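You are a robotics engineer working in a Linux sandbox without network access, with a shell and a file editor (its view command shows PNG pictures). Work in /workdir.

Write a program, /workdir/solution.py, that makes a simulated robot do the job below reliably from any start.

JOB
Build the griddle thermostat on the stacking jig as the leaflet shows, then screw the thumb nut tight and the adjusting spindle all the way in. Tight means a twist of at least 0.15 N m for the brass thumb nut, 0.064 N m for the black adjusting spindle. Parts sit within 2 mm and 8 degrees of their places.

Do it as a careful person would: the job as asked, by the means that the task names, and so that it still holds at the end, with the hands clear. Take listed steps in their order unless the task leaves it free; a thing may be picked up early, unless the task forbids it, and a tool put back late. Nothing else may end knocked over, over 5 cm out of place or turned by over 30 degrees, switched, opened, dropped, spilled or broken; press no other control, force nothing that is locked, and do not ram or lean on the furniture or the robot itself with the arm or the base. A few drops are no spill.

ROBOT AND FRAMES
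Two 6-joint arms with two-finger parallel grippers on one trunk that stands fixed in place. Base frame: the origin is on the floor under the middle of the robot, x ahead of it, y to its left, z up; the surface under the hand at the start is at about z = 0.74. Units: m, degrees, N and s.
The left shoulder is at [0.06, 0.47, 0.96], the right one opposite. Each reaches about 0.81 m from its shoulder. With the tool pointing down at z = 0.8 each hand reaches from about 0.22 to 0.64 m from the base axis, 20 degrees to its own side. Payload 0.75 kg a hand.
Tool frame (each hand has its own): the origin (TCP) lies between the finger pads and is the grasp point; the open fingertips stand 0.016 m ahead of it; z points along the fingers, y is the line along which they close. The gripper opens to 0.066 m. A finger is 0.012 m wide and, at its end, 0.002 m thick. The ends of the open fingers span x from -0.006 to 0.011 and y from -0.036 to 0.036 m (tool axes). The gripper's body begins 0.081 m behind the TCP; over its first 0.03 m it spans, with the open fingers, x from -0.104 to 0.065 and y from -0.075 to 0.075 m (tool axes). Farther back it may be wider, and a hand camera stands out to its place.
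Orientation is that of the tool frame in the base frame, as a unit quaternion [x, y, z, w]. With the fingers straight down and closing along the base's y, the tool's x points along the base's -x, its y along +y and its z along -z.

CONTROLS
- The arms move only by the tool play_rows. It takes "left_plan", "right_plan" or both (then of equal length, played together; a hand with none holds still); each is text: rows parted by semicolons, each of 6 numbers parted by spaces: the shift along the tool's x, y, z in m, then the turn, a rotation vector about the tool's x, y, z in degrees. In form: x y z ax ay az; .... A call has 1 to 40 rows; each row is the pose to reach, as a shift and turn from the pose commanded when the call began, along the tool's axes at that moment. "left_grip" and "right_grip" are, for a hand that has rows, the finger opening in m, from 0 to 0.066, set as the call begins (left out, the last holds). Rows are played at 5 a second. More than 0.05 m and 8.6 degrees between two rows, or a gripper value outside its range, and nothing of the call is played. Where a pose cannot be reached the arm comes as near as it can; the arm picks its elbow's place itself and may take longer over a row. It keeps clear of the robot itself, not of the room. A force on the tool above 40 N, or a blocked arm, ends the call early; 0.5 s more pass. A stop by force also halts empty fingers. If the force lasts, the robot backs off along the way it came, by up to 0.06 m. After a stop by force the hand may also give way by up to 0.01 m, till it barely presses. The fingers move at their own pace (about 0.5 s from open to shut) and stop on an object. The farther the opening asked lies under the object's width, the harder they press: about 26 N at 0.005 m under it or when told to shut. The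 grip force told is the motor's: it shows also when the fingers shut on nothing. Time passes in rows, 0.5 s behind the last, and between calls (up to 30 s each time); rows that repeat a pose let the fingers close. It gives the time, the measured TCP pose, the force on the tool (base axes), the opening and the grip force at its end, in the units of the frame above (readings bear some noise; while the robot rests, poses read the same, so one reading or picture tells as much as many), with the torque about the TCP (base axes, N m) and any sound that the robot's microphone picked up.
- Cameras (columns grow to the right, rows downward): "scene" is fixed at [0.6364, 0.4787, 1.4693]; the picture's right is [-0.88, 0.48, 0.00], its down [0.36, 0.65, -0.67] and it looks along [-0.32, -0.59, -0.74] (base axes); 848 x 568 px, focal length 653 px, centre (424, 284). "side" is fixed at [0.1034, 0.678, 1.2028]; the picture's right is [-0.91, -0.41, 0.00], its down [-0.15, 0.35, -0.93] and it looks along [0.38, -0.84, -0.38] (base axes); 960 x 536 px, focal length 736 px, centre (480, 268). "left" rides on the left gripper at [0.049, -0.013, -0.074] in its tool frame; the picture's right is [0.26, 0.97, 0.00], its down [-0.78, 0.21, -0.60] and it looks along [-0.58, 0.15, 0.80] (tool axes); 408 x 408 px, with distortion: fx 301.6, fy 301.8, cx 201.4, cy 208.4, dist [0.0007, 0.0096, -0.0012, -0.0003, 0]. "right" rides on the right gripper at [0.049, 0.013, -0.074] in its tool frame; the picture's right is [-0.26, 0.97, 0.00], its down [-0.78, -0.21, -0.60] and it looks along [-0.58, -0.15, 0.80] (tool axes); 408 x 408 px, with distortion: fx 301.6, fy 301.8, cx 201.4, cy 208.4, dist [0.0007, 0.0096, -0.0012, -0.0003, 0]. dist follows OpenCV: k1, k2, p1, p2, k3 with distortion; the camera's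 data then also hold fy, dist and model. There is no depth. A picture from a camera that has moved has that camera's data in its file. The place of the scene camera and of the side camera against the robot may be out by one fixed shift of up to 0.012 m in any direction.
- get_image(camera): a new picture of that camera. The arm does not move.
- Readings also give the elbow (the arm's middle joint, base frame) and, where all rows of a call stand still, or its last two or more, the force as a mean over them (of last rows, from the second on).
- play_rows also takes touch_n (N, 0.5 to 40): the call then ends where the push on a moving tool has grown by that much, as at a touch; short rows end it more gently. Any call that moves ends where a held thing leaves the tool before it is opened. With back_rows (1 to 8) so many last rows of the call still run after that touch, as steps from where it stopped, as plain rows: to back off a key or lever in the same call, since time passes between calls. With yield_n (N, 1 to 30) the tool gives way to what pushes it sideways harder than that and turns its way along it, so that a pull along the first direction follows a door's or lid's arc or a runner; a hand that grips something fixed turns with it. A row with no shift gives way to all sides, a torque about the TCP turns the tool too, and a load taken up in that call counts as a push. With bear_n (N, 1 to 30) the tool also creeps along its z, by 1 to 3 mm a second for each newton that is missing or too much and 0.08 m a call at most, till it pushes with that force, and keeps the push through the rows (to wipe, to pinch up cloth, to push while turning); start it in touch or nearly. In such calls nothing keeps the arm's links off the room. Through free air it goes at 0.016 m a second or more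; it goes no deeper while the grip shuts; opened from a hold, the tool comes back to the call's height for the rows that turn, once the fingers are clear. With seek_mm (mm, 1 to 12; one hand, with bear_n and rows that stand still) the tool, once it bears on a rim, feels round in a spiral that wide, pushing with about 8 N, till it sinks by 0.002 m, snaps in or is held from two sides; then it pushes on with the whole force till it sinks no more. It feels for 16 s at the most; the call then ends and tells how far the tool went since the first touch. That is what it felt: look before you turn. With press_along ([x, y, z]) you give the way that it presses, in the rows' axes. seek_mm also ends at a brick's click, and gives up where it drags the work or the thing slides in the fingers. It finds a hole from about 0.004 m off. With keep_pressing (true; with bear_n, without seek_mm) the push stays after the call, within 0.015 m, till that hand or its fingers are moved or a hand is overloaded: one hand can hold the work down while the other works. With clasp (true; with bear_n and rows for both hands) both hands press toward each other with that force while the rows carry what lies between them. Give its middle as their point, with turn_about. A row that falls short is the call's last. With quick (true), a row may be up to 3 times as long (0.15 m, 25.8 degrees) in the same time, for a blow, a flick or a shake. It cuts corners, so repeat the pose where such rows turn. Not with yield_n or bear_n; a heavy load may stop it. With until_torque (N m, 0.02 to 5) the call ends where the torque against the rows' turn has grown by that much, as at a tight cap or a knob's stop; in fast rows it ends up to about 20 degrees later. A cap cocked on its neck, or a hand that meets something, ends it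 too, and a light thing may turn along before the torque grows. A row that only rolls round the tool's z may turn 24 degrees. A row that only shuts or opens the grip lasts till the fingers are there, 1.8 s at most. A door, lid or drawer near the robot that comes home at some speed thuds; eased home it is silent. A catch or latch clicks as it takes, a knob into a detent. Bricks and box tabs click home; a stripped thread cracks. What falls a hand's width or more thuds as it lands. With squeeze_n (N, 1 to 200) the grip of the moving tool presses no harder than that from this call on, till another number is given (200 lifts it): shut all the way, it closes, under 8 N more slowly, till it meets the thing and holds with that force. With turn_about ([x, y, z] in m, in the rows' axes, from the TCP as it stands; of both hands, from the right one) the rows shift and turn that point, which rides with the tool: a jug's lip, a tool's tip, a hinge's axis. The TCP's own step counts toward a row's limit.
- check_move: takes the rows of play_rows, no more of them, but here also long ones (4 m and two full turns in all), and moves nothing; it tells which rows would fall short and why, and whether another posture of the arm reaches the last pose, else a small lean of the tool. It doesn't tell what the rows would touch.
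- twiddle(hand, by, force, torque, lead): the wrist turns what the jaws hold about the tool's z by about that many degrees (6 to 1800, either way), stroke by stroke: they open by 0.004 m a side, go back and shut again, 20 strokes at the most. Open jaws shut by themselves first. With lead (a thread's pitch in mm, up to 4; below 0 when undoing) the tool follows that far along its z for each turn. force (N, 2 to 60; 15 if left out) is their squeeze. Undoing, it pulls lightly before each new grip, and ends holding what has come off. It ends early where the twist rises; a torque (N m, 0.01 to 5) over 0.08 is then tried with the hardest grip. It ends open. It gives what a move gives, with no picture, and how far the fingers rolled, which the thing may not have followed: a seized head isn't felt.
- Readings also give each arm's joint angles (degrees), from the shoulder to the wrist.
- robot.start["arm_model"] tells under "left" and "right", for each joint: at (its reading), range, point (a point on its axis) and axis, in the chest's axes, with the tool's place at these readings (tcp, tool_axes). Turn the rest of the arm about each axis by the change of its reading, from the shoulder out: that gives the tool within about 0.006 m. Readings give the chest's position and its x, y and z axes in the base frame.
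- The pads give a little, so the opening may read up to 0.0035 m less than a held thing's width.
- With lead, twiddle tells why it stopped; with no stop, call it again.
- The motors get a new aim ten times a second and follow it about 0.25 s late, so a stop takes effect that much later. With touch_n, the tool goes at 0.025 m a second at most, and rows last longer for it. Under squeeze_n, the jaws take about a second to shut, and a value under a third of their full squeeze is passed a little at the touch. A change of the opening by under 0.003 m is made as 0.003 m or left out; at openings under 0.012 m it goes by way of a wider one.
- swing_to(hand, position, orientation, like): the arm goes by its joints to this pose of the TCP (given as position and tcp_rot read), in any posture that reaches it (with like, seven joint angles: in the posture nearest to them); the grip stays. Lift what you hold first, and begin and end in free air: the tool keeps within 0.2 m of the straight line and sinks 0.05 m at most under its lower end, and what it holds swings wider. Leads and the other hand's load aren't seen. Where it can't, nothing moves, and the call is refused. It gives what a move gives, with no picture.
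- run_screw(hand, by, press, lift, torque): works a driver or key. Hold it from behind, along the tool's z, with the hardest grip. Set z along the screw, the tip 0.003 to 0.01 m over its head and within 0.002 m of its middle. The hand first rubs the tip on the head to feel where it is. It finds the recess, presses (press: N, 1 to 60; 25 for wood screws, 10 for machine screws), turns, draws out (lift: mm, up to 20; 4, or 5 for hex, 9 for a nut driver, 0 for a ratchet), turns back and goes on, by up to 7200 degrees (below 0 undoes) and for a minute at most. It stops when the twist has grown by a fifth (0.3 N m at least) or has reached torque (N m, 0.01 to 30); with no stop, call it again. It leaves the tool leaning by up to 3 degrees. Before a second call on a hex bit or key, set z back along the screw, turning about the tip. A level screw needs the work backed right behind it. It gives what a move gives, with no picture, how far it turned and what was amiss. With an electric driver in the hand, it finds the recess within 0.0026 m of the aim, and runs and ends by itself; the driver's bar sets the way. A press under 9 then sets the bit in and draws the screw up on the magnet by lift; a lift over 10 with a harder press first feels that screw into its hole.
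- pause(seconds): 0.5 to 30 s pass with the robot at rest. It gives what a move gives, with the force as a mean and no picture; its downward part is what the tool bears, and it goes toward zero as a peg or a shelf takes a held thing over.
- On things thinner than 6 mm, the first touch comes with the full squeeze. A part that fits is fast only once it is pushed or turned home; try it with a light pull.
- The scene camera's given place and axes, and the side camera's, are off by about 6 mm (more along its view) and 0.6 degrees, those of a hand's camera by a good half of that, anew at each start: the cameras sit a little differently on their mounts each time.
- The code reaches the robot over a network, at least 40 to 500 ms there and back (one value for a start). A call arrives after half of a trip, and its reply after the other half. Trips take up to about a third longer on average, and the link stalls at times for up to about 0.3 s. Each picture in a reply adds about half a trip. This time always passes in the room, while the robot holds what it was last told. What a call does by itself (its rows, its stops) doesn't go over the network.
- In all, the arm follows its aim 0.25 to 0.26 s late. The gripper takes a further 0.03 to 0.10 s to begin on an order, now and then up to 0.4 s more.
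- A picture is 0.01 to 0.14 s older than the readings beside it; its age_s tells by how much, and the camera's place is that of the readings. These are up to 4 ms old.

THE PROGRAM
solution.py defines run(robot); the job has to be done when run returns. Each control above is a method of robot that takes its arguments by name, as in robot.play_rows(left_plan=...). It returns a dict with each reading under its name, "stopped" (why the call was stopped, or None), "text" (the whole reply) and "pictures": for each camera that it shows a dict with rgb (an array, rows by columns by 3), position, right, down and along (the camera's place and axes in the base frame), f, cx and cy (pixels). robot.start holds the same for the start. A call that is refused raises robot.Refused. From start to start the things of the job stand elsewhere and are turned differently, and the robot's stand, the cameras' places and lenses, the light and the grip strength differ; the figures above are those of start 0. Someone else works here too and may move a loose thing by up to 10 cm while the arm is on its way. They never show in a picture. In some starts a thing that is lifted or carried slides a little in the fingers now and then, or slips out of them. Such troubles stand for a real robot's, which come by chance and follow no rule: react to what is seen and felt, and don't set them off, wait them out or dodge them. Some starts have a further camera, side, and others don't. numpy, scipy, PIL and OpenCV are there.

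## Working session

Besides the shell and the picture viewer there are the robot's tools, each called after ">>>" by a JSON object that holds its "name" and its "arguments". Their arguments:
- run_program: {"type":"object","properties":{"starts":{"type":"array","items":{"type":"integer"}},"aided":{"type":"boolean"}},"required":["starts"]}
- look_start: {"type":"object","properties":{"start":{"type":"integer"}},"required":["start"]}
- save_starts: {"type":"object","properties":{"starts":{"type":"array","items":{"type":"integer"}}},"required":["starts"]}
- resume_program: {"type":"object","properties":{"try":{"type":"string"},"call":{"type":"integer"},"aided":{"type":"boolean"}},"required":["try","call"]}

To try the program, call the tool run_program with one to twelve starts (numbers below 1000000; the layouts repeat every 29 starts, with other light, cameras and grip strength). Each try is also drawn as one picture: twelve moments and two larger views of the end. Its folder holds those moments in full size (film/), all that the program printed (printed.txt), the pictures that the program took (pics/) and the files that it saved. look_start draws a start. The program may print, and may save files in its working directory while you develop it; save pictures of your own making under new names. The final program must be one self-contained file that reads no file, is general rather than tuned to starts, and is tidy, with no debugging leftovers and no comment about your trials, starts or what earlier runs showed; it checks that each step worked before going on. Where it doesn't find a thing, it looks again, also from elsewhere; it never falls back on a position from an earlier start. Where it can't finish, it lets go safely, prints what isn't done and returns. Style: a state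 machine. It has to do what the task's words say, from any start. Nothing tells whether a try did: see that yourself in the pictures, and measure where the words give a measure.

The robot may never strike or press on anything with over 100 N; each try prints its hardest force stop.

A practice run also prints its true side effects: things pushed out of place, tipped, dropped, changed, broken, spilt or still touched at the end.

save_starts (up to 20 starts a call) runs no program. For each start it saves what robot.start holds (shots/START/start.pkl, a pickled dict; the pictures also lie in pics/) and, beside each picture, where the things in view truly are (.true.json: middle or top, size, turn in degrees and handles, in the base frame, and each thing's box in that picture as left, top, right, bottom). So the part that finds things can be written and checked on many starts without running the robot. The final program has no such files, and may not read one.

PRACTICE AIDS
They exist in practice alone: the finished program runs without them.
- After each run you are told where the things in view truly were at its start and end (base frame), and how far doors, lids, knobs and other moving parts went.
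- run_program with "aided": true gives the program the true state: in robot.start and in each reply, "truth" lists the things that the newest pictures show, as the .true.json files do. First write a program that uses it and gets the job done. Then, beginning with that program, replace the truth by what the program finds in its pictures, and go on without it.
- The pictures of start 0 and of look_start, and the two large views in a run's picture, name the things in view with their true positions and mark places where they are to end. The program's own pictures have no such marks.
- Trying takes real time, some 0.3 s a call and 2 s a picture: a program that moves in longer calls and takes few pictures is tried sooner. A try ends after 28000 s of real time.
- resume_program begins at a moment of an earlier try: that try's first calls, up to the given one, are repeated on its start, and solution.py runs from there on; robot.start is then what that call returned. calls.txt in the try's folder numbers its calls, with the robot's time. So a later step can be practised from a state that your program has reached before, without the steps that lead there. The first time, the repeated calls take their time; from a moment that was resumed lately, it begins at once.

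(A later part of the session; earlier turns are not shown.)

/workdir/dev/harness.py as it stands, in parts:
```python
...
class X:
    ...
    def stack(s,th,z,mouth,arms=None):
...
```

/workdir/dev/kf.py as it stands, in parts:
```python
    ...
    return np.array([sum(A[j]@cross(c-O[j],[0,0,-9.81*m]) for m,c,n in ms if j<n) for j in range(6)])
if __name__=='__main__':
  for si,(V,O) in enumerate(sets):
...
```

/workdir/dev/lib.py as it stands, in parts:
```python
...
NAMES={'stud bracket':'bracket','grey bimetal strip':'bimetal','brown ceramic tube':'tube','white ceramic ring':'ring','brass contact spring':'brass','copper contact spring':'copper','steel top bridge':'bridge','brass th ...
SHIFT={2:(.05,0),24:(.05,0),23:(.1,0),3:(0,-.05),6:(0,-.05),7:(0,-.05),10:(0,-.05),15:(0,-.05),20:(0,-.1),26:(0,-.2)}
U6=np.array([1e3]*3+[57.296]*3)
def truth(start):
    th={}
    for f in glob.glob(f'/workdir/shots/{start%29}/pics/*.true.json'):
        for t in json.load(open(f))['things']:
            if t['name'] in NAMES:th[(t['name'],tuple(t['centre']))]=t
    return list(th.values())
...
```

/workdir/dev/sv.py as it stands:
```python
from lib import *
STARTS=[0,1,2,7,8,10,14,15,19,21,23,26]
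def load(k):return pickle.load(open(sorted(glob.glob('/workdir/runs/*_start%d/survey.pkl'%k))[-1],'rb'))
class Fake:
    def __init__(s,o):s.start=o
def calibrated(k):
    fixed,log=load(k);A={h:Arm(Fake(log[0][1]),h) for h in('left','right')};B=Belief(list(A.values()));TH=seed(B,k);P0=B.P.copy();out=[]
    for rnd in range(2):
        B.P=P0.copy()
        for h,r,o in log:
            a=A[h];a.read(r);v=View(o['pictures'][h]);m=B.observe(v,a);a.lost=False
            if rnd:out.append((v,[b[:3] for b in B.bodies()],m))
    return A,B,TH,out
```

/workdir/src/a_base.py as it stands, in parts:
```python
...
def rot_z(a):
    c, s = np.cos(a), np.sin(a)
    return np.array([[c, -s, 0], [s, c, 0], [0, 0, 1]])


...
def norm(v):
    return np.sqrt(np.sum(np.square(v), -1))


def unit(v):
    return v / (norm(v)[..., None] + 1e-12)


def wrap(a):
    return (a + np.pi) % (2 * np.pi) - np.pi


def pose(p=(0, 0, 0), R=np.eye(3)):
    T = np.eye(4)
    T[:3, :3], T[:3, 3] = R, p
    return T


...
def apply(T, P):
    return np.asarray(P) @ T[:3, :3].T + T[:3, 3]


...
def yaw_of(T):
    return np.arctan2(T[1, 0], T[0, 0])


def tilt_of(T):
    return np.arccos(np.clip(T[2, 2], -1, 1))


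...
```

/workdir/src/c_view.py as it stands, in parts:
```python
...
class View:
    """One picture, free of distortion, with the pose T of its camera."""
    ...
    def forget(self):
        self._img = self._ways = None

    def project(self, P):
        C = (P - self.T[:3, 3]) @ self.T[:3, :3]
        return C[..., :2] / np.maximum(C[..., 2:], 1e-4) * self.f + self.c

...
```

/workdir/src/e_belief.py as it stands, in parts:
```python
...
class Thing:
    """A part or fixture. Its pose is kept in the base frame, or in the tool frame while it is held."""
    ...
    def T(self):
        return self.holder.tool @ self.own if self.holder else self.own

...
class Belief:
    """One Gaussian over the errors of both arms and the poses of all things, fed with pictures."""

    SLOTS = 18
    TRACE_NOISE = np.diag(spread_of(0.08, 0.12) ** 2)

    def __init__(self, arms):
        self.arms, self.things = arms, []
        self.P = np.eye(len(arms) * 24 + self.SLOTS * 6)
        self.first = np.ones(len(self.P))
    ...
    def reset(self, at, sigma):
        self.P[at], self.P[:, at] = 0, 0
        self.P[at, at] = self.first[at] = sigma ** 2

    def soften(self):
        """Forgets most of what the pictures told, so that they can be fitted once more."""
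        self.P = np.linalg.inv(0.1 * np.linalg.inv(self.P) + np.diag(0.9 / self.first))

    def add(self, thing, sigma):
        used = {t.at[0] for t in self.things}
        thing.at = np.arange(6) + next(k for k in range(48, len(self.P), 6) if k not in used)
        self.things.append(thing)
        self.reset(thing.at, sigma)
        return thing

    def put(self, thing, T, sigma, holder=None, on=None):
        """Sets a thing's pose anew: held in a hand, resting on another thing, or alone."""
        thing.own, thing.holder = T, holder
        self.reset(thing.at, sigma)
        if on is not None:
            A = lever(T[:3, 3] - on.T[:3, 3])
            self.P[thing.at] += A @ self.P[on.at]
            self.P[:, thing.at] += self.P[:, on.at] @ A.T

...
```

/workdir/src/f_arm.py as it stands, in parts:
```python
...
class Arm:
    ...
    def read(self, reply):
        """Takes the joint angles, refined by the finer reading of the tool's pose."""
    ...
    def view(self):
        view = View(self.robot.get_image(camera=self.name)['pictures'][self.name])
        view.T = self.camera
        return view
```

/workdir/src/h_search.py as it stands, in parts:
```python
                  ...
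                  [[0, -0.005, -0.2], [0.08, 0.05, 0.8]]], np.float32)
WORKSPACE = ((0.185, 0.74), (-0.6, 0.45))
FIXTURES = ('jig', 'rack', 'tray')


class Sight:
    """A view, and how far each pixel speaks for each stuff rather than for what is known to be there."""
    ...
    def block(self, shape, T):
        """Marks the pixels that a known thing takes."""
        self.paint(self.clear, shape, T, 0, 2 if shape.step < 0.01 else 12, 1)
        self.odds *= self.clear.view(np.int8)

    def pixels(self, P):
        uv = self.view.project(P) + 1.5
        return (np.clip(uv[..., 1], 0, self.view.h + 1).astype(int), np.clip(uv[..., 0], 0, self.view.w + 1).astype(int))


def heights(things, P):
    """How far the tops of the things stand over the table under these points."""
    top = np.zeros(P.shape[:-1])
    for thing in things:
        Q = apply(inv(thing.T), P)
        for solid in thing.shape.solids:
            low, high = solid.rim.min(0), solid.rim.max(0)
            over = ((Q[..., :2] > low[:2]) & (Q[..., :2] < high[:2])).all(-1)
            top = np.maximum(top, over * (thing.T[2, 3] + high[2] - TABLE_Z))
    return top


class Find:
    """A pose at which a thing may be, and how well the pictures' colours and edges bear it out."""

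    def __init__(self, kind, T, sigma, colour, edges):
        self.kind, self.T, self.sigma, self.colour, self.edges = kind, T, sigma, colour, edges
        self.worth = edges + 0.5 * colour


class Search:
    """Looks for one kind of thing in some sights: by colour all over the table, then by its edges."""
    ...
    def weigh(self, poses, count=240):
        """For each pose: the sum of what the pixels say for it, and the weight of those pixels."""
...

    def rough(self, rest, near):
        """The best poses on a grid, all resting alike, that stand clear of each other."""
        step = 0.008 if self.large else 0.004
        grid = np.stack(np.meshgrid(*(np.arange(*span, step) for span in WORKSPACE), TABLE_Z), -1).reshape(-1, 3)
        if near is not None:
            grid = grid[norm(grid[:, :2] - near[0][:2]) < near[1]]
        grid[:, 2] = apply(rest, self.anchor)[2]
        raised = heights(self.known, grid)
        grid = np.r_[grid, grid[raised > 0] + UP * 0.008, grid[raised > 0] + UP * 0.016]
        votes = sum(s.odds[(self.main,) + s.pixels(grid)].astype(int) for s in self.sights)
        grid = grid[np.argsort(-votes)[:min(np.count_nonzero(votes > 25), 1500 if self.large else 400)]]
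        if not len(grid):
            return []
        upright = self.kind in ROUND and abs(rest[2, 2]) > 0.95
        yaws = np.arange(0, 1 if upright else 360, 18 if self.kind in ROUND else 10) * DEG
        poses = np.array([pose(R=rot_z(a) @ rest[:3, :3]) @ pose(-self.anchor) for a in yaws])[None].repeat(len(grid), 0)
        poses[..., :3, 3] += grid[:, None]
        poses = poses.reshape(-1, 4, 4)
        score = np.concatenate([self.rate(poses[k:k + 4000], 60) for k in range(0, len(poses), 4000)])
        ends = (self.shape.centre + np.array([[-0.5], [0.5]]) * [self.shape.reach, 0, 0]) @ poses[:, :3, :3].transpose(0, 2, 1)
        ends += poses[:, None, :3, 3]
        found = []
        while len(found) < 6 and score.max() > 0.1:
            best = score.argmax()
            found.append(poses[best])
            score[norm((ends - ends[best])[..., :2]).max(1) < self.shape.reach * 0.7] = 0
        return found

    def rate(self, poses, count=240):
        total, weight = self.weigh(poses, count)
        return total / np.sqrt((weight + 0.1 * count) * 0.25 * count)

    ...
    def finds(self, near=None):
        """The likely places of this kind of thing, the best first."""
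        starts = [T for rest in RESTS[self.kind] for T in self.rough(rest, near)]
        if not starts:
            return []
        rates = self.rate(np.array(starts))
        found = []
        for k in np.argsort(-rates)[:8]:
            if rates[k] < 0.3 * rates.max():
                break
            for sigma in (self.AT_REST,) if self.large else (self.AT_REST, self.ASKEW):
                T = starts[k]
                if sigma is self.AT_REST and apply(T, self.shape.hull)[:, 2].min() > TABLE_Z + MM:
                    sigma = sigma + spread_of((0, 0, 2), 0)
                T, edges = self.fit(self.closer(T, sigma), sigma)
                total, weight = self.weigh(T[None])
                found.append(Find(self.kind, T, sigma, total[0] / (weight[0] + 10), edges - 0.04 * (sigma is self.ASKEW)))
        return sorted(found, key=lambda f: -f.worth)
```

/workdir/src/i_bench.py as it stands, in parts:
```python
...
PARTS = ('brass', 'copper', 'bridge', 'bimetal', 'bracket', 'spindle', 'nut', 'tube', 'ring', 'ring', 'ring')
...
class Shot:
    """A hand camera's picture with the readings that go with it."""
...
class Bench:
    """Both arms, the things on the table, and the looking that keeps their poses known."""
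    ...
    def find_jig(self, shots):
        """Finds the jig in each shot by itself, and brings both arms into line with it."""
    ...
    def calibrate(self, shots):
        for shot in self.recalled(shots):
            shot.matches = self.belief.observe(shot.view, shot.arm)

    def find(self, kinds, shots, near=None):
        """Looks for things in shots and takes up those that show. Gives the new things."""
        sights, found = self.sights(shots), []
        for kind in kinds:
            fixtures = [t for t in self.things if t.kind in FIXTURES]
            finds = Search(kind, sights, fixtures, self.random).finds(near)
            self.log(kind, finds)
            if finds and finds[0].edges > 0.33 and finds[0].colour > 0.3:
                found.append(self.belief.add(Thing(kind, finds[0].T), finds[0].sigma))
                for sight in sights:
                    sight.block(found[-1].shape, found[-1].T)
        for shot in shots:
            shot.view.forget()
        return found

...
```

View /workdir/v/a.png

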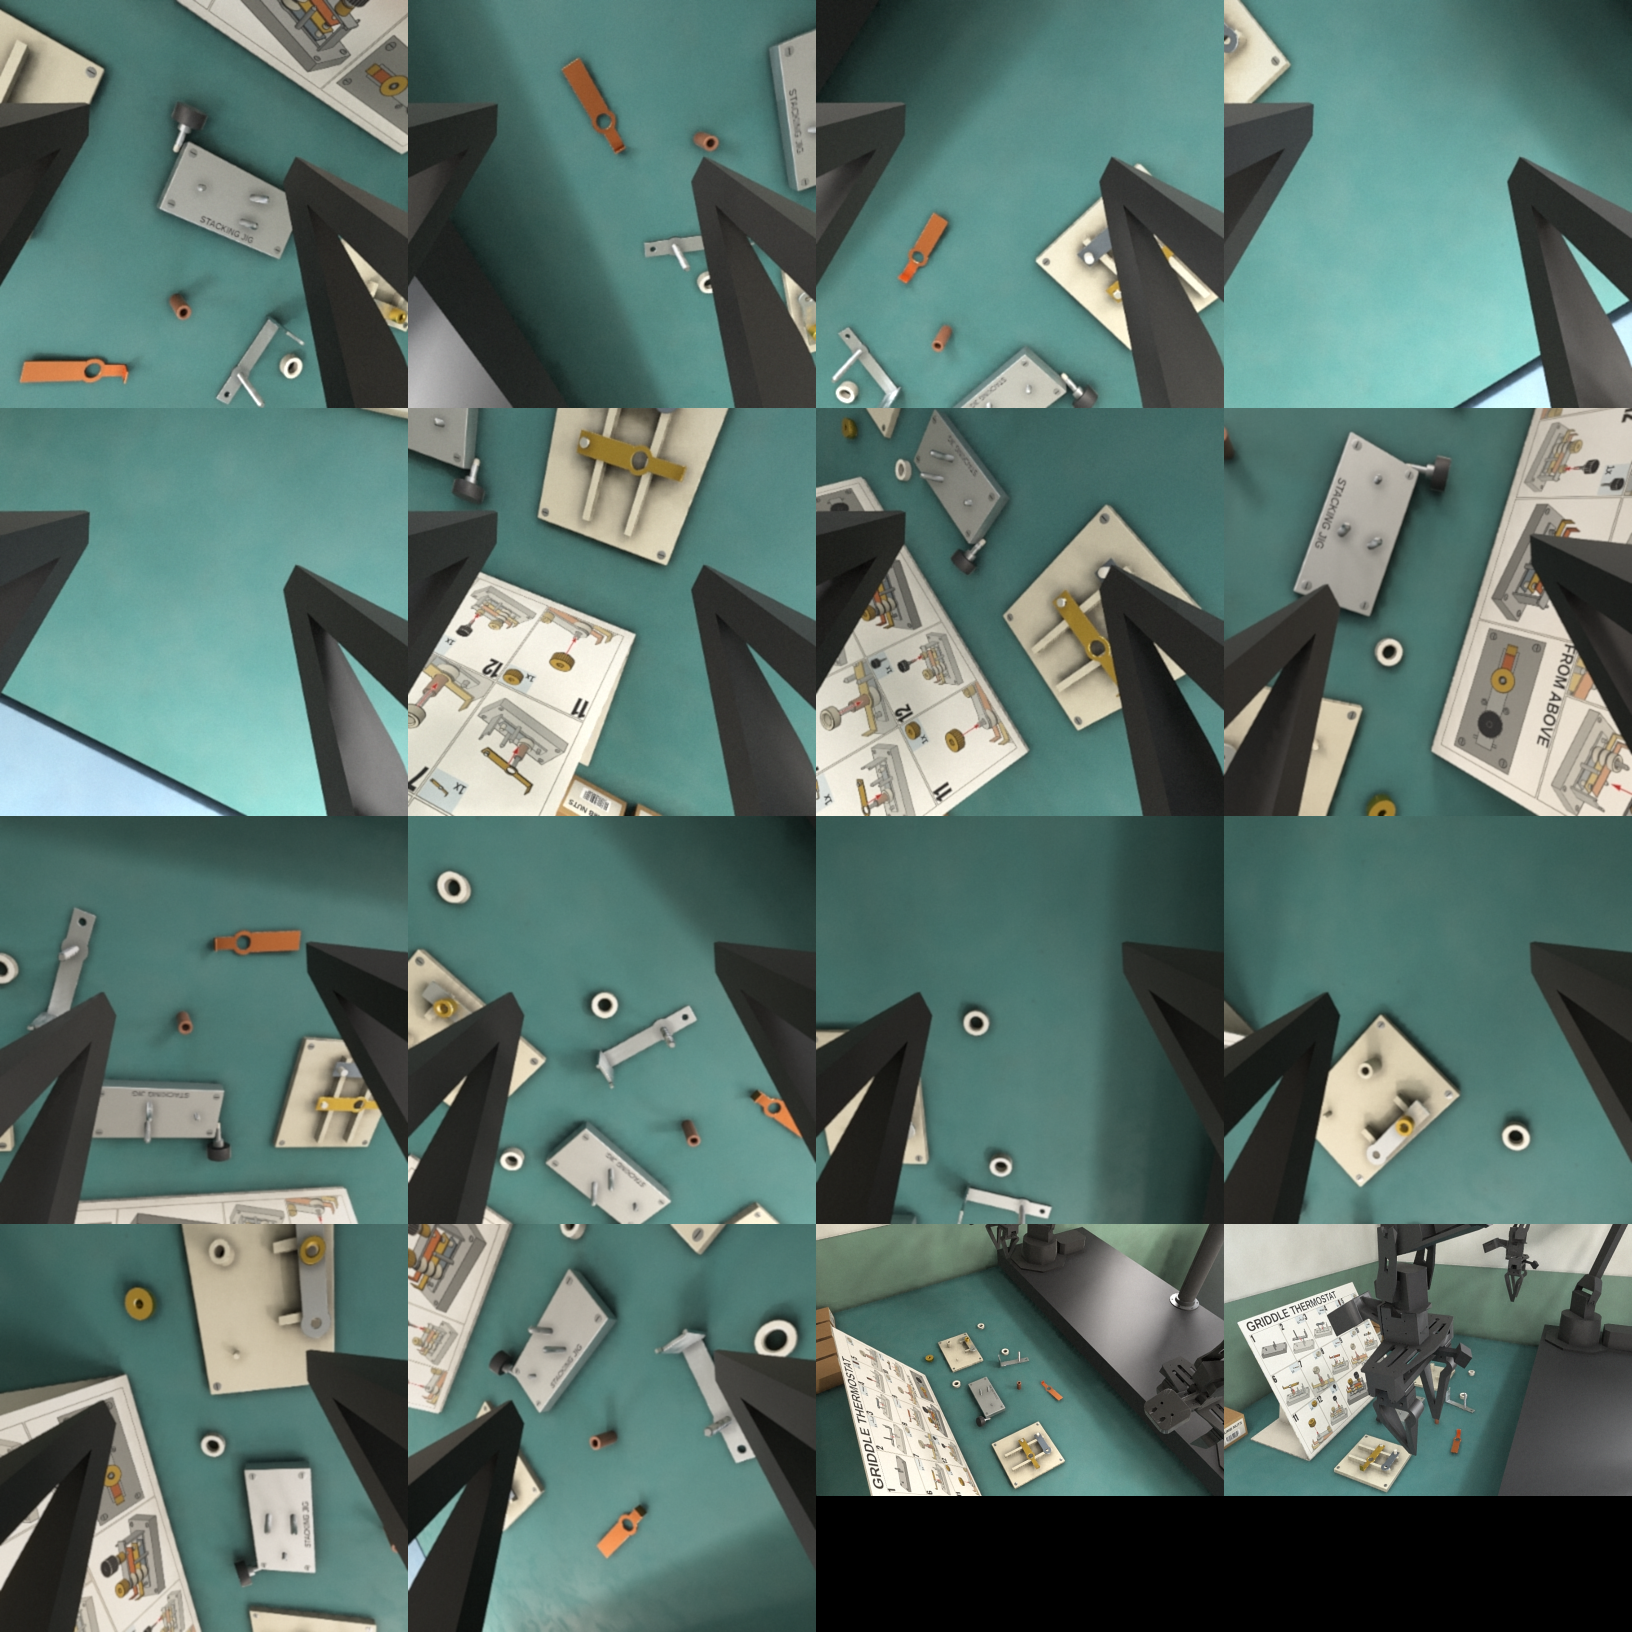

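```bash
cd /workdir && python3 - <<'E'
import re
s=open('src/h_search.py').read()
s=s.replace('''WORKSPACE = ((0.185, 0.74), (-0.6, 0.45))
FIXTURES = ('jig', 'rack', 'tray')
''','''FIXTURES = ('jig', 'rack', 'tray')
CELL = 0.004
CELLS = np.stack(np.meshgrid(np.arange(0.19, 0.76, CELL), np.arange(-0.6, 0.6, CELL), TABLE_Z), -1)[:, :, 0]
''')
s=s.replace('''def heights(things, P):
    """How far the tops of the things stand over the table under these points."""
    top = np.zeros(P.shape[:-1])
    for thing in things:
        Q = apply(inv(thing.T), P)
        for solid in thing.shape.solids:
            low, high = solid.rim.min(0), solid.rim.max(0)
            over = ((Q[..., :2] > low[:2]) & (Q[..., :2] < high[:2])).all(-1)
            top = np.maximum(top, over * (thing.T[2, 3] + high[2] - TABLE_Z))
    return top
''','''def footprint(things):
    """Marks the table's cells that lie under these things."""
    marks = np.zeros(CELLS.shape[:2], np.uint8)
    for thing in things:
        for solid in thing.shape.solids:
            cells = (apply(thing.T, solid.rim) - CELLS[0, 0])[:, :2] / CELL
            cv2.fillConvexPoly(marks, cv2.convexHull((cells * 8).astype(np.int32)), 1, shift=3)
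    return marks


def smoothed(marks, width):
    return cv2.blur(marks.astype(np.float32), (int(width / CELL) | 1,) * 2)


def unexplained(sights, things):
    """For each cell, how much it asks for a closer look: most where something small and unknown lies, less if unseen."""
    raised = footprint([t for t in things if t.kind in FIXTURES])
    P = CELLS + UP * (0.003 + 0.012 * raised[..., None])
    bare, seen = np.zeros((2,) + raised.shape, bool)
    for sight in sights:
        at = sight.pixels(P)
        bare |= sight.odds.max(0)[at] < -35
        seen |= sight.clear[at] > 0
    taken = smoothed(footprint([t for t in things if t.kind not in FIXTURES]), 0.012) > 0
    odd, unseen = seen & ~bare & ~taken, ~seen & ~taken
    small = smoothed(odd, 0.012) * np.maximum(1 - 4 * smoothed(odd, 0.12), 0) * (1 - 0.5 * raised)
    return np.maximum(small, 0.3 * smoothed(unseen, 0.03))
''')
old=s[s.index("    def rough(self, rest, near):"):s.index("        if not len(grid):")]
new='''    def seeds(self, height, near):
        """The points at which the sights agree most that this thing's main stuff shows, and not all around."""
        allowed = np.ones(CELLS.shape[:2], bool) if near is None else norm(CELLS[..., :2] - near[0][:2]) < near[1]
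        if self.large:
            allowed[1::2], allowed[:, 1::2] = False, False
        raised = smoothed(footprint(self.known), 0.02) > 0
        points, votes = [], []
        for lift in (0, 0.008, 0.016):
            P = CELLS + UP * (height - TABLE_Z + lift)
            vote = sum(s.odds[(self.main,) + s.pixels(P)].astype(int) for s in self.sights)
            vote = vote - 2 * smoothed(np.maximum(vote, 0), 5 * self.shape.reach)
            keep = allowed & (vote > 20) & (raised | (lift == 0))
            points, votes = points + [P[keep]], votes + [vote[keep]]
        return np.concatenate(points)[np.argsort(-np.concatenate(votes))[:1500 if self.large else 400]]

    def rough(self, rest, near):
        """The best poses on a grid, all resting alike, that stand clear of each other."""
        grid = self.seeds(apply(rest, self.anchor)[2], near)
'''
s=s.replace(old,new)
s+='''

class LeafletSearch(Search):
    """Looks for the leaflet, which stands behind the work and faces the robot, by its lower rim."""

    def __init__(self, sights, random):
        super().__init__('leaflet', sights, [], random)
        foot, top = self.shape.solids[0].corner[1, 0]
        across, up = random.uniform(-1, 1, 240) * foot[0], random.uniform(0.02, 0.5, 240)
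        up[0::4], up[1::4] = 0.03, 0
        across[2::8] = np.sign(across[2::8]) * (foot[0] + 0.012)
        across[3::8] = np.sign(across[3::8]) * (foot[0] - 0.012)
        self.P = foot + (top - foot) * up[:, None]
        self.P[:, 0], self.P[1::4, 1] = across, foot[1] - 0.008
        self.sign[1::4], self.sign[2::8] = -1, -1
        self.N[:] = unit(UP - [0, 1, 0])

    def rough(self, rest, near):
        places = itertools.product(np.arange(0.6, 1, 0.012), np.arange(-0.3, 0.31, 0.03), np.arange(-114, -65, 4))
        poses = np.array([pose([x, y, 0], rot_z(yaw * DEG)) @ rest for x, y, yaw in places])
        score = np.concatenate([self.rate(poses[k:k + 4000], 64) for k in range(0, len(poses), 4000)])
        return [poses[score.argmax()]]
'''
open('src/h_search.py','w').write(s)

s=open('src/e_belief.py').read()
s=s.replace('''    def put(self, thing''','''    def drop(self, thing):
        self.things.remove(thing)
        self.reset(thing.at, np.ones(6))

    def put(self, thing''')
open('src/e_belief.py','w').write(s)

s=open('src/i_bench.py').read()
old=s[s.index("    def find(self, kinds"):]
new='''    def find(self, kinds, shots, near=None, least=0.5):
        """Looks for things in shots and takes up those that show, the clearest first. Gives the new things."""
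        sights, wanted, found = self.sights(shots), list(kinds), []
        fixtures = [t for t in self.things if t.kind in FIXTURES]
        searches = {kind: LeafletSearch(sights, self.random) if kind == 'leaflet' else
                    Search(kind, sights, fixtures, self.random) for kind in kinds}
        finds = []
        for kind, search in searches.items():
            more = search.finds(near)
            self.log(kind, more)
            finds += more
        for find in sorted(finds, key=lambda f: -f.worth - 3 * SHAPES[f.kind].reach):
            if find.kind not in wanted or find.edges < least or find.colour < 0.3:
                continue
            if searches[find.kind].weigh(find.T[None])[1][0] < 0.55 * find.weight:
                continue
            wanted.remove(find.kind)
            found.append(self.belief.add(Thing(find.kind, find.T), find.sigma))
            for sight in sights:
                sight.block(found[-1].shape, find.T)
        for shot in shots:
            shot.view.forget()
        return found

    def log(self, kind, finds):
        pass
'''
s=s.replace(old,new)
open('src/i_bench.py','w').write(s)
s=open('src/h_search.py').read()
s=s.replace('''    def __init__(self, kind, T, sigma, colour, edges):
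        self.kind, self.T, self.sigma, self.colour, self.edges = kind, T, sigma, colour, edges
        self.worth = edges + 0.5 * colour''','''    def __init__(self, search, T, sigma, edges):
        self.kind, self.T, self.sigma, self.edges = search.kind, T, sigma, edges
        total, self.weight = np.ravel(search.weigh(T[None]))
        self.colour = total / (self.weight + 10)
        self.worth = edges + 0.5 * self.colour - 0.04 * (sigma is search.ASKEW)''')
s=s.replace('''                total, weight = self.weigh(T[None])
                found.append(Find(self.kind, T, sigma, total[0] / (weight[0] + 10), edges - 0.04 * (sigma is self.ASKEW)))''','''                found.append(Find(self, T, sigma, edges))''')
open('src/h_search.py','w').write(s)
E
cat > dev/t18.py <<'E'
from sv import *
def run(k,verbose=True):
    fixed,log=load(k);t0=time.time();b=Bench(Fake(log[0][1]));A={a.name:a for a in b.arms};shots=[]
    for h,r,o in log:A[h].read(r);shots.append(Shot(A[h],View(o['pictures'][h])))
    ok=b.find_jig(shots)
    print('START',k,ok,' '.join('%.2f'%s.jig[0][0].edges if s.jig else '-' for s in shots),'%.1fs'%(time.time()-t0))
    if not ok:return
    b.belief.drop(b.jig);b.jig=b.find(('jig',),shots,(b.jig.T[:3,3],.08),.3)[0]
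    off=np.r_[SHIFT.get(k%29,(0,0)),0];G=pose((0.492,-0.008,0.754)+off,rot_z(-np.pi/2));TR=truth(k)
    lf=[t for o in fixed+[l[2] for l in log] for t in o['truth'] if t['name']=='leaflet'][:1]
    def err(kind,T):
        W=G@inv(b.jig.T)@T;c=apply(W,SHAPES[kind].centre)
        if kind in('rack','tray'):return norm(W[:2,3]-(np.array({'rack':(0.472,0.176),'tray':(0.492,-0.230)}[kind])+off[:2]))*1e3,wrap(yaw_of(W)+np.pi/2)/DEG,0,0
        if kind=='leaflet':return (norm(W[:2,3]-lf[0]['centre'][:2])*1e3,wrap(yaw_of(W)-lf[0]['yaw']*DEG)/DEG,0,0) if lf else (0,0,0,0)
        t=min((t for t in TR if NAMES[t['name']]==kind),key=lambda t:norm(c-t['centre']))
        return norm(c-t['centre'])*1e3,0 if kind in ROUND else wrap(yaw_of(W)-t['yaw']*DEG)/DEG,tilt_of(W)/DEG,t['tilt']
    def lg(kind,F):
        e=err(kind,F[0].T) if F else None
        bad=not F or e[0]>4+10*(kind=='leaflet') or abs(e[1])>4 or abs(e[2]-e[3])>6 and kind!='ring' or F[0].edges<.5
        if verbose or bad:print('  %s %-8s'%('!' if bad else ' ',kind),' | '.join('%3.0f %4.0f t%3.0f/%3.0f c%.2f e%.2f%s'%(*err(kind,f.T),f.colour,f.edges,'A' if f.sigma is Search.ASKEW else ' ') for f in F[:3]))
    b.log=lg;b.belief.soften();b.calibrate(shots)
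    b.find(('tray','rack'),shots,least=.35);b.belief.soften();b.calibrate(shots);b.find(('leaflet',),shots,least=0)
    b.find(PARTS,shots);b.belief.soften();b.calibrate(shots)
    print('   final',len(b.things),' '.join('%s %.1f'%(t.kind[:5],err(t.kind,t.T)[0]) for t in b.things[1:] if verbose or err(t.kind,t.T)[0]>2),'jig',gap(b.jig.T,G)*U6,'%.1fs'%(time.time()-t0))
    U=unexplained(b.sights(shots),b.things);im=np.dstack([np.clip(U*255,0,255),footprint(b.things)*90,U*0]).astype(np.uint8);cv2.imwrite('/workdir/v/u%d.png'%k,im[::-1,:,::-1].transpose(1,0,2)[::-1])
    return b,shots
if __name__=='__main__':
    ks=[int(a) for a in sys.argv[1:]] or STARTS
    for k in ks:run(k,len(ks)<3)
E
cd dev && export OPENBLAS_NUM_THREADS=1 && (python3 t18.py 0 1 2 7 8 10 > /tmp/a.txt 2>&1 & python3 t18.py 14 15 19 21 23 26 > /tmp/b.txt 2>&1; wait; cat /tmp/a.txt /tmp/b.txt)
```

```text
START 0 True 0.53 0.56 - - - - - 0.67 0.48 0.46 - - 0.55 0.59 3.5s
  ! rack       1 -180 t  0/  0 c0.82 e0.51  |   1 -180 t  0/  0 c0.82 e0.51  |   7  -90 t  0/  0 c0.79 e0.25 
  ! bridge   157   74 t178/  0 c0.73 e0.56A | 169   74 t178/  0 c0.72 e0.56A | 151 -106 t178/  0 c0.68 e0.54A
  ! bimetal  295   77 t178/  0 c0.69 e0.59A | 295 -103 t178/  0 c0.64 e0.61A | 295   77 t179/  0 c0.65 e0.59A
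   final 13 leafl 2.5 jig [10.61 -2.21 -0.04 -0.01 -0.02  0.31] 21.8s
START 1 True 0.53 0.55 - - - - 0.46 - 0.58 0.52 - - 0.49 0.52 3.2s
  ! leaflet    6   -3 t  0/  0 c0.83 e0.34 
  ! bridge   122   94 t179/  0 c0.78 e0.59A | 120   94 t  0/  0 c0.75 e0.52  | 123  -87 t179/  0 c0.77 e0.55A
  ! nut      345    0 t 44/  0 c0.77 e0.34A | 345    0 t 98/  0 c0.79 e0.33A | 345    0 t 97/  0 c0.79 e0.32A
   final 14 leafl 5.9 jig [-0.61  7.59 -0.12 -0.1  -0.12  0.72] 21.9s
START 2 True 0.69 - - - - - 0.60 0.57 0.54 0.68 - - 0.50 0.50 3.2s
  ! leaflet    4    1 t  0/  0 c0.86 e0.44 
   final 14 leafl 3.7 jig [ 2.63 -4.07 -0.06 -0.01 -0.09 -0.18] 21.6s
START 7 True - 0.45 - - - - - 0.79 0.51 0.75 - - 0.79 0.53 3.1s
  ! tray     394  -90 t  0/  0 c0.71 e0.39  | 395   90 t  0/  0 c0.68 e0.37  | 408 -180 t  0/  0 c0.64 e0.29 
  ! bridge   481   89 t149/ 42 c0.66 e0.41A | 485   84 t168/ 42 c0.61 e0.38  | 423  171 t169/ 42 c0.41 e0.48 
  ! bracket  675  -86 t  0/  0 c0.63 e0.30  | 676   94 t  0/  0 c0.53 e0.34  | 674  -77 t 25/  0 c0.63 e0.32A
  ! tube     210    0 t 90/  0 c0.29 e0.39  | 210    0 t 90/  0 c0.29 e0.37  | 216    0 t 74/  0 c0.27 e0.41A
   final 10 leafl 2.8 jig [-5.68  4.23  0.02 -0.1   0.03 -0.21] 21.8s
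START 8 True 0.47 0.58 0.59 - - 0.40 0.43 0.43 0.53 0.53 - - - 0.51 3.8s
  ! bridge   197   70 t179/  0 c0.69 e0.58A | 211 -110 t179/  0 c0.74 e0.52A | 214   70 t178/  0 c0.73 e0.48A
  ! bimetal  258   60 t178/  0 c0.74 e0.66A | 258   60 t  1/  0 c0.74 e0.57A | 255   60 t178/  0 c0.72 e0.56A
   final 13 leafl 2.8 nut 2.3 bridg 6.4 jig [ 5.04 -2.03  0.05  0.03 -0.12 -0.11] 22.0s
START 10 True 0.55 - - - - - - 0.83 0.66 0.67 - - 0.68 0.59 2.8s
  ! leaflet    2    2 t  0/  0 c0.87 e0.30 
  ! bracket   33 -180 t  0/  0 c0.42 e0.48  |  34 -179 t  2/  0 c0.42 e0.44A | 310   54 t 18/  0 c0.33 e0.40A
   final 12 leafl 2.1 jig [ 0.17 -0.54 -0.1  -0.06 -0.12 -0.43] 22.0s
START 14 True 0.65 0.51 - - 0.44 - 0.54 0.73 0.74 0.67 - - 0.77 0.64 3.3s
  ! leaflet    3   -0 t  0/  0 c0.85 e0.47 
  ! bridge   225  -21 t177/ 34 c0.79 e0.59A | 224  160 t178/ 34 c0.78 e0.54A | 224  -21 t  0/ 34 c0.71 e0.49 
  ! bimetal  207  -21 t178/  0 c0.71 e0.53A | 197  162 t179/  0 c0.67 e0.55A | 211  -20 t171/  0 c0.71 e0.47 
   final 13 leafl 2.8 ring 2.0 jig [ 4.74 -3.87 -0.05 -0.03  0.03 -0.22] 21.3s
START 15 True 0.68 - - - - - 0.72 0.61 0.68 0.58 - - 0.71 0.49 3.0s
  ! tray     395  -90 t  0/  0 c0.65 e0.34  | 405   -2 t  0/  0 c0.61 e0.23  | 389   83 t  0/  0 c0.61 e0.20 
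  ! leaflet    5    1 t  0/  0 c0.85 e0.31 
  ! bracket  449   57 t  0/  0 c0.63 e0.30  |   4 -177 t  6/  0 c0.62 e0.35A | 463 -123 t  0/  0 c0.64 e0.29 
   final 13 leafl 5.2 jig [ 2.66 -5.09 -0.11 -0.15  0.03 -0.22] 21.4s
START 19 True 0.51 0.56 - - - - 0.55 0.61 0.68 0.71 - - 0.56 0.42 3.2s
  ! tray       1  180 t  0/  0 c0.87 e0.52  | 403 -180 t  0/  0 c0.66 e0.30  | 395   91 t  0/  0 c0.67 e0.26 
  ! rack       1 -180 t  0/  0 c0.82 e0.52  |   3    4 t  0/  0 c0.78 e0.31  |   8   90 t  0/  0 c0.70 e0.32 
  ! bridge   335   52 t178/  0 c0.76 e0.52A | 352 -127 t178/  0 c0.80 e0.50A | 326 -127 t176/  0 c0.77 e0.49A
  ! bimetal  194 -130 t180/  0 c0.68 e0.66A | 193 -130 t  1/  0 c0.69 e0.58A | 194 -130 t179/  0 c0.65 e0.56A
  ! nut      342    0 t 66/  0 c0.75 e0.39A | 346    0 t 67/  0 c0.80 e0.33A | 347    0 t 58/  0 c0.74 e0.36A
   final 10 leafl 3.2 jig [-4.19 -3.43 -0.07 -0.13 -0.01  0.15] 21.9s
START 21 True 0.69 0.49 - - - - - 0.81 0.73 0.79 - - 0.77 0.55 3.2s
   final 13 leafl 4.7 jig [-1.29 -7.51 -0.05 -0.12 -0.05 -0.44] 22.3s
START 23 True 0.49 - - - - - - 0.51 0.62 - - - 0.74 0.51 3.2s
  ! tray       1  180 t  0/  0 c0.84 e0.47  | 395   90 t  0/  0 c0.66 e0.39  | 395  -90 t  0/  0 c0.62 e0.38 
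  ! leaflet    4    1 t  0/  0 c0.82 e0.27 
  ! bridge   464  108 t179/  0 c0.66 e0.56A | 464  -71 t179/  0 c0.68 e0.55A | 463  108 t  0/  0 c0.62 e0.53 
  ! nut      545    0 t 39/  0 c0.81 e0.48A | 544    0 t132/  0 c0.83 e0.46A | 544    0 t131/  0 c0.84 e0.45A
   final 13 leafl 3.9 jig [-1.64 -0.59 -0.17 -0.07 -0.04 -0.12] 20.4s
START 26 False - - - - - - - - - - - 0.79 0.74 - 2.7s
```

```bash
cd /workdir/dev && export OPENBLAS_NUM_THREADS=1 && cat > t19.py <<'E'
from sv import *
ims=[]
for k in (7,14,26,10,21):
    fixed,log=load(k);t=[t for t in truth(k) if NAMES[t['name']]=='bridge'][0];print(k,t['centre'],t['yaw'],t['tilt'])
    c=[]
    for h,r,o in log:
        for tt in o['truth']:
            if tt['name']==t['name']:
                box=[v for kk,v in tt.items() if 'box' in kk][0]
                if isinstance(box,dict):box=list(box.values())[0]
                x,y=(box[0]+box[2])//2,(box[1]+box[3])//2
                im=cv2.copyMakeBorder(o['pictures'][h]['rgb'],80,80,80,80,0)[int(y):int(y)+160,int(x):int(x)+160]
                c.append((-(im.mean(2)>70).mean(),cv2.resize(im,None,fx=2,fy=2,interpolation=cv2.INTER_CUBIC)))
    c.sort(key=lambda a:a[0]);c=[a[1] for a in c[:3]]
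    ims+=c+[np.zeros((320,320,3),np.uint8)]*(3-len(c))
grid(ims,3,'/workdir/v/a.png')
for k in(17,24,15,19):
    t=[t for t in truth(k) if NAMES[t['name']]=='bridge'][0];print(k,t['centre'],t['yaw'],t['tilt'])
E
python3 t19.py
```

```text
7 [0.492, -0.285, 0.758] -78.0 42Traceback (most recent call last):
  File "/workdir/dev/t19.py", line 9, in <module>
    box=[v for kk,v in tt.items() if 'box' in kk][0]
        ~~~~~~~~~~~~~~~~~~~~~~~~~~~~~~~~~~~~~~~~~^^^
IndexError: list index out of range
```

View /workdir/v/a.png

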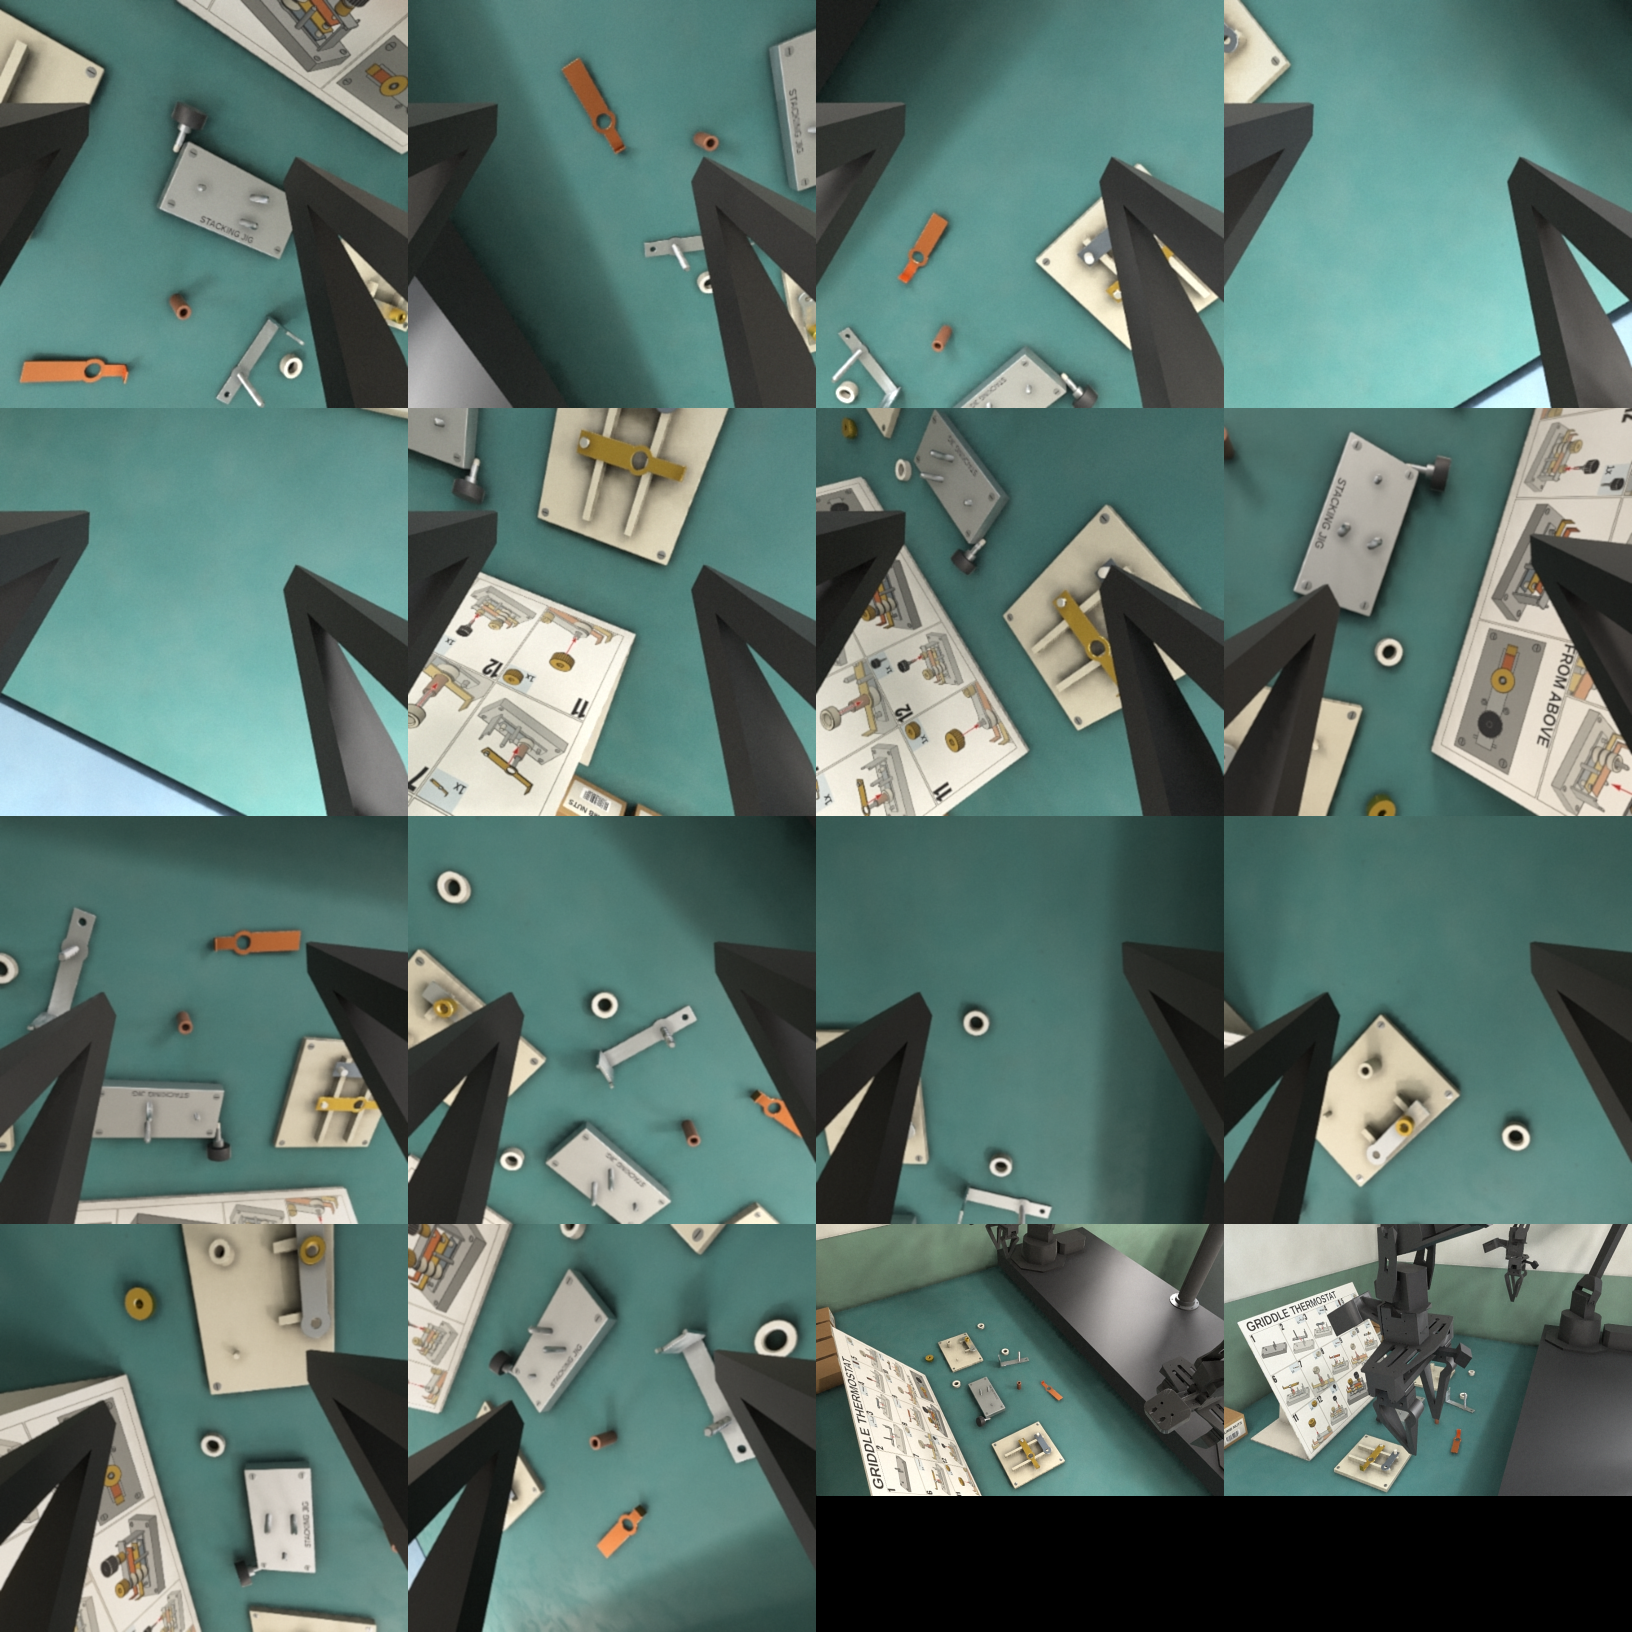

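```bash
cd /workdir/dev && export OPENBLAS_NUM_THREADS=1 && cat > t19.py <<'E'
from sv import *
ims=[]
for k in (7,14,26,10,21):
    fixed,log=load(k);t=[t for t in truth(k) if NAMES[t['name']]=='bridge'][0];print(k,t['centre'],t['yaw'],t['tilt'])
    c=[];A,B,TH,out=calibrated(k)
    for v,bodies,m in out:
        x,y=v.project(np.array(t['centre']))
        if 20<x<388 and 20<y<388:
            im=cv2.copyMakeBorder(v.rgb,65,65,65,65,0)[int(y):int(y)+130,int(x):int(x)+130]
            c.append((-(im.mean(2)>70).mean(),cv2.resize(im,None,fx=2,fy=2,interpolation=cv2.INTER_CUBIC)))
    c.sort(key=lambda a:a[0]);c=[a[1] for a in c[:2]]
    ims.append(np.vstack(c+[np.zeros((260,260,3),np.uint8)]*(2-len(c))))
grid(ims,5,'/workdir/v/b.png')
for k in(17,24,15,19):
    t=[t for t in truth(k) if NAMES[t['name']]=='bridge'][0];print(k,t['centre'],t['yaw'],t['tilt'])
E
python3 t19.py
```

```text
7 [0.492, -0.285, 0.758] -78.0 42
14 [0.489, -0.219, 0.758] -89.0 34
26 [0.46, -0.417, 0.762] -84.0 13
10 [0.505, -0.267, 0.752] -72.0 169
21 [0.498, -0.242, 0.752] -100.0 169
17 [0.486, -0.231, 0.76] -76.0 10
24 [0.536, -0.23, 0.759] -103.0 8
15 [0.491, -0.292, 0.754] -90.0 0
19 [0.494, -0.235, 0.754] -92.0 0
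```

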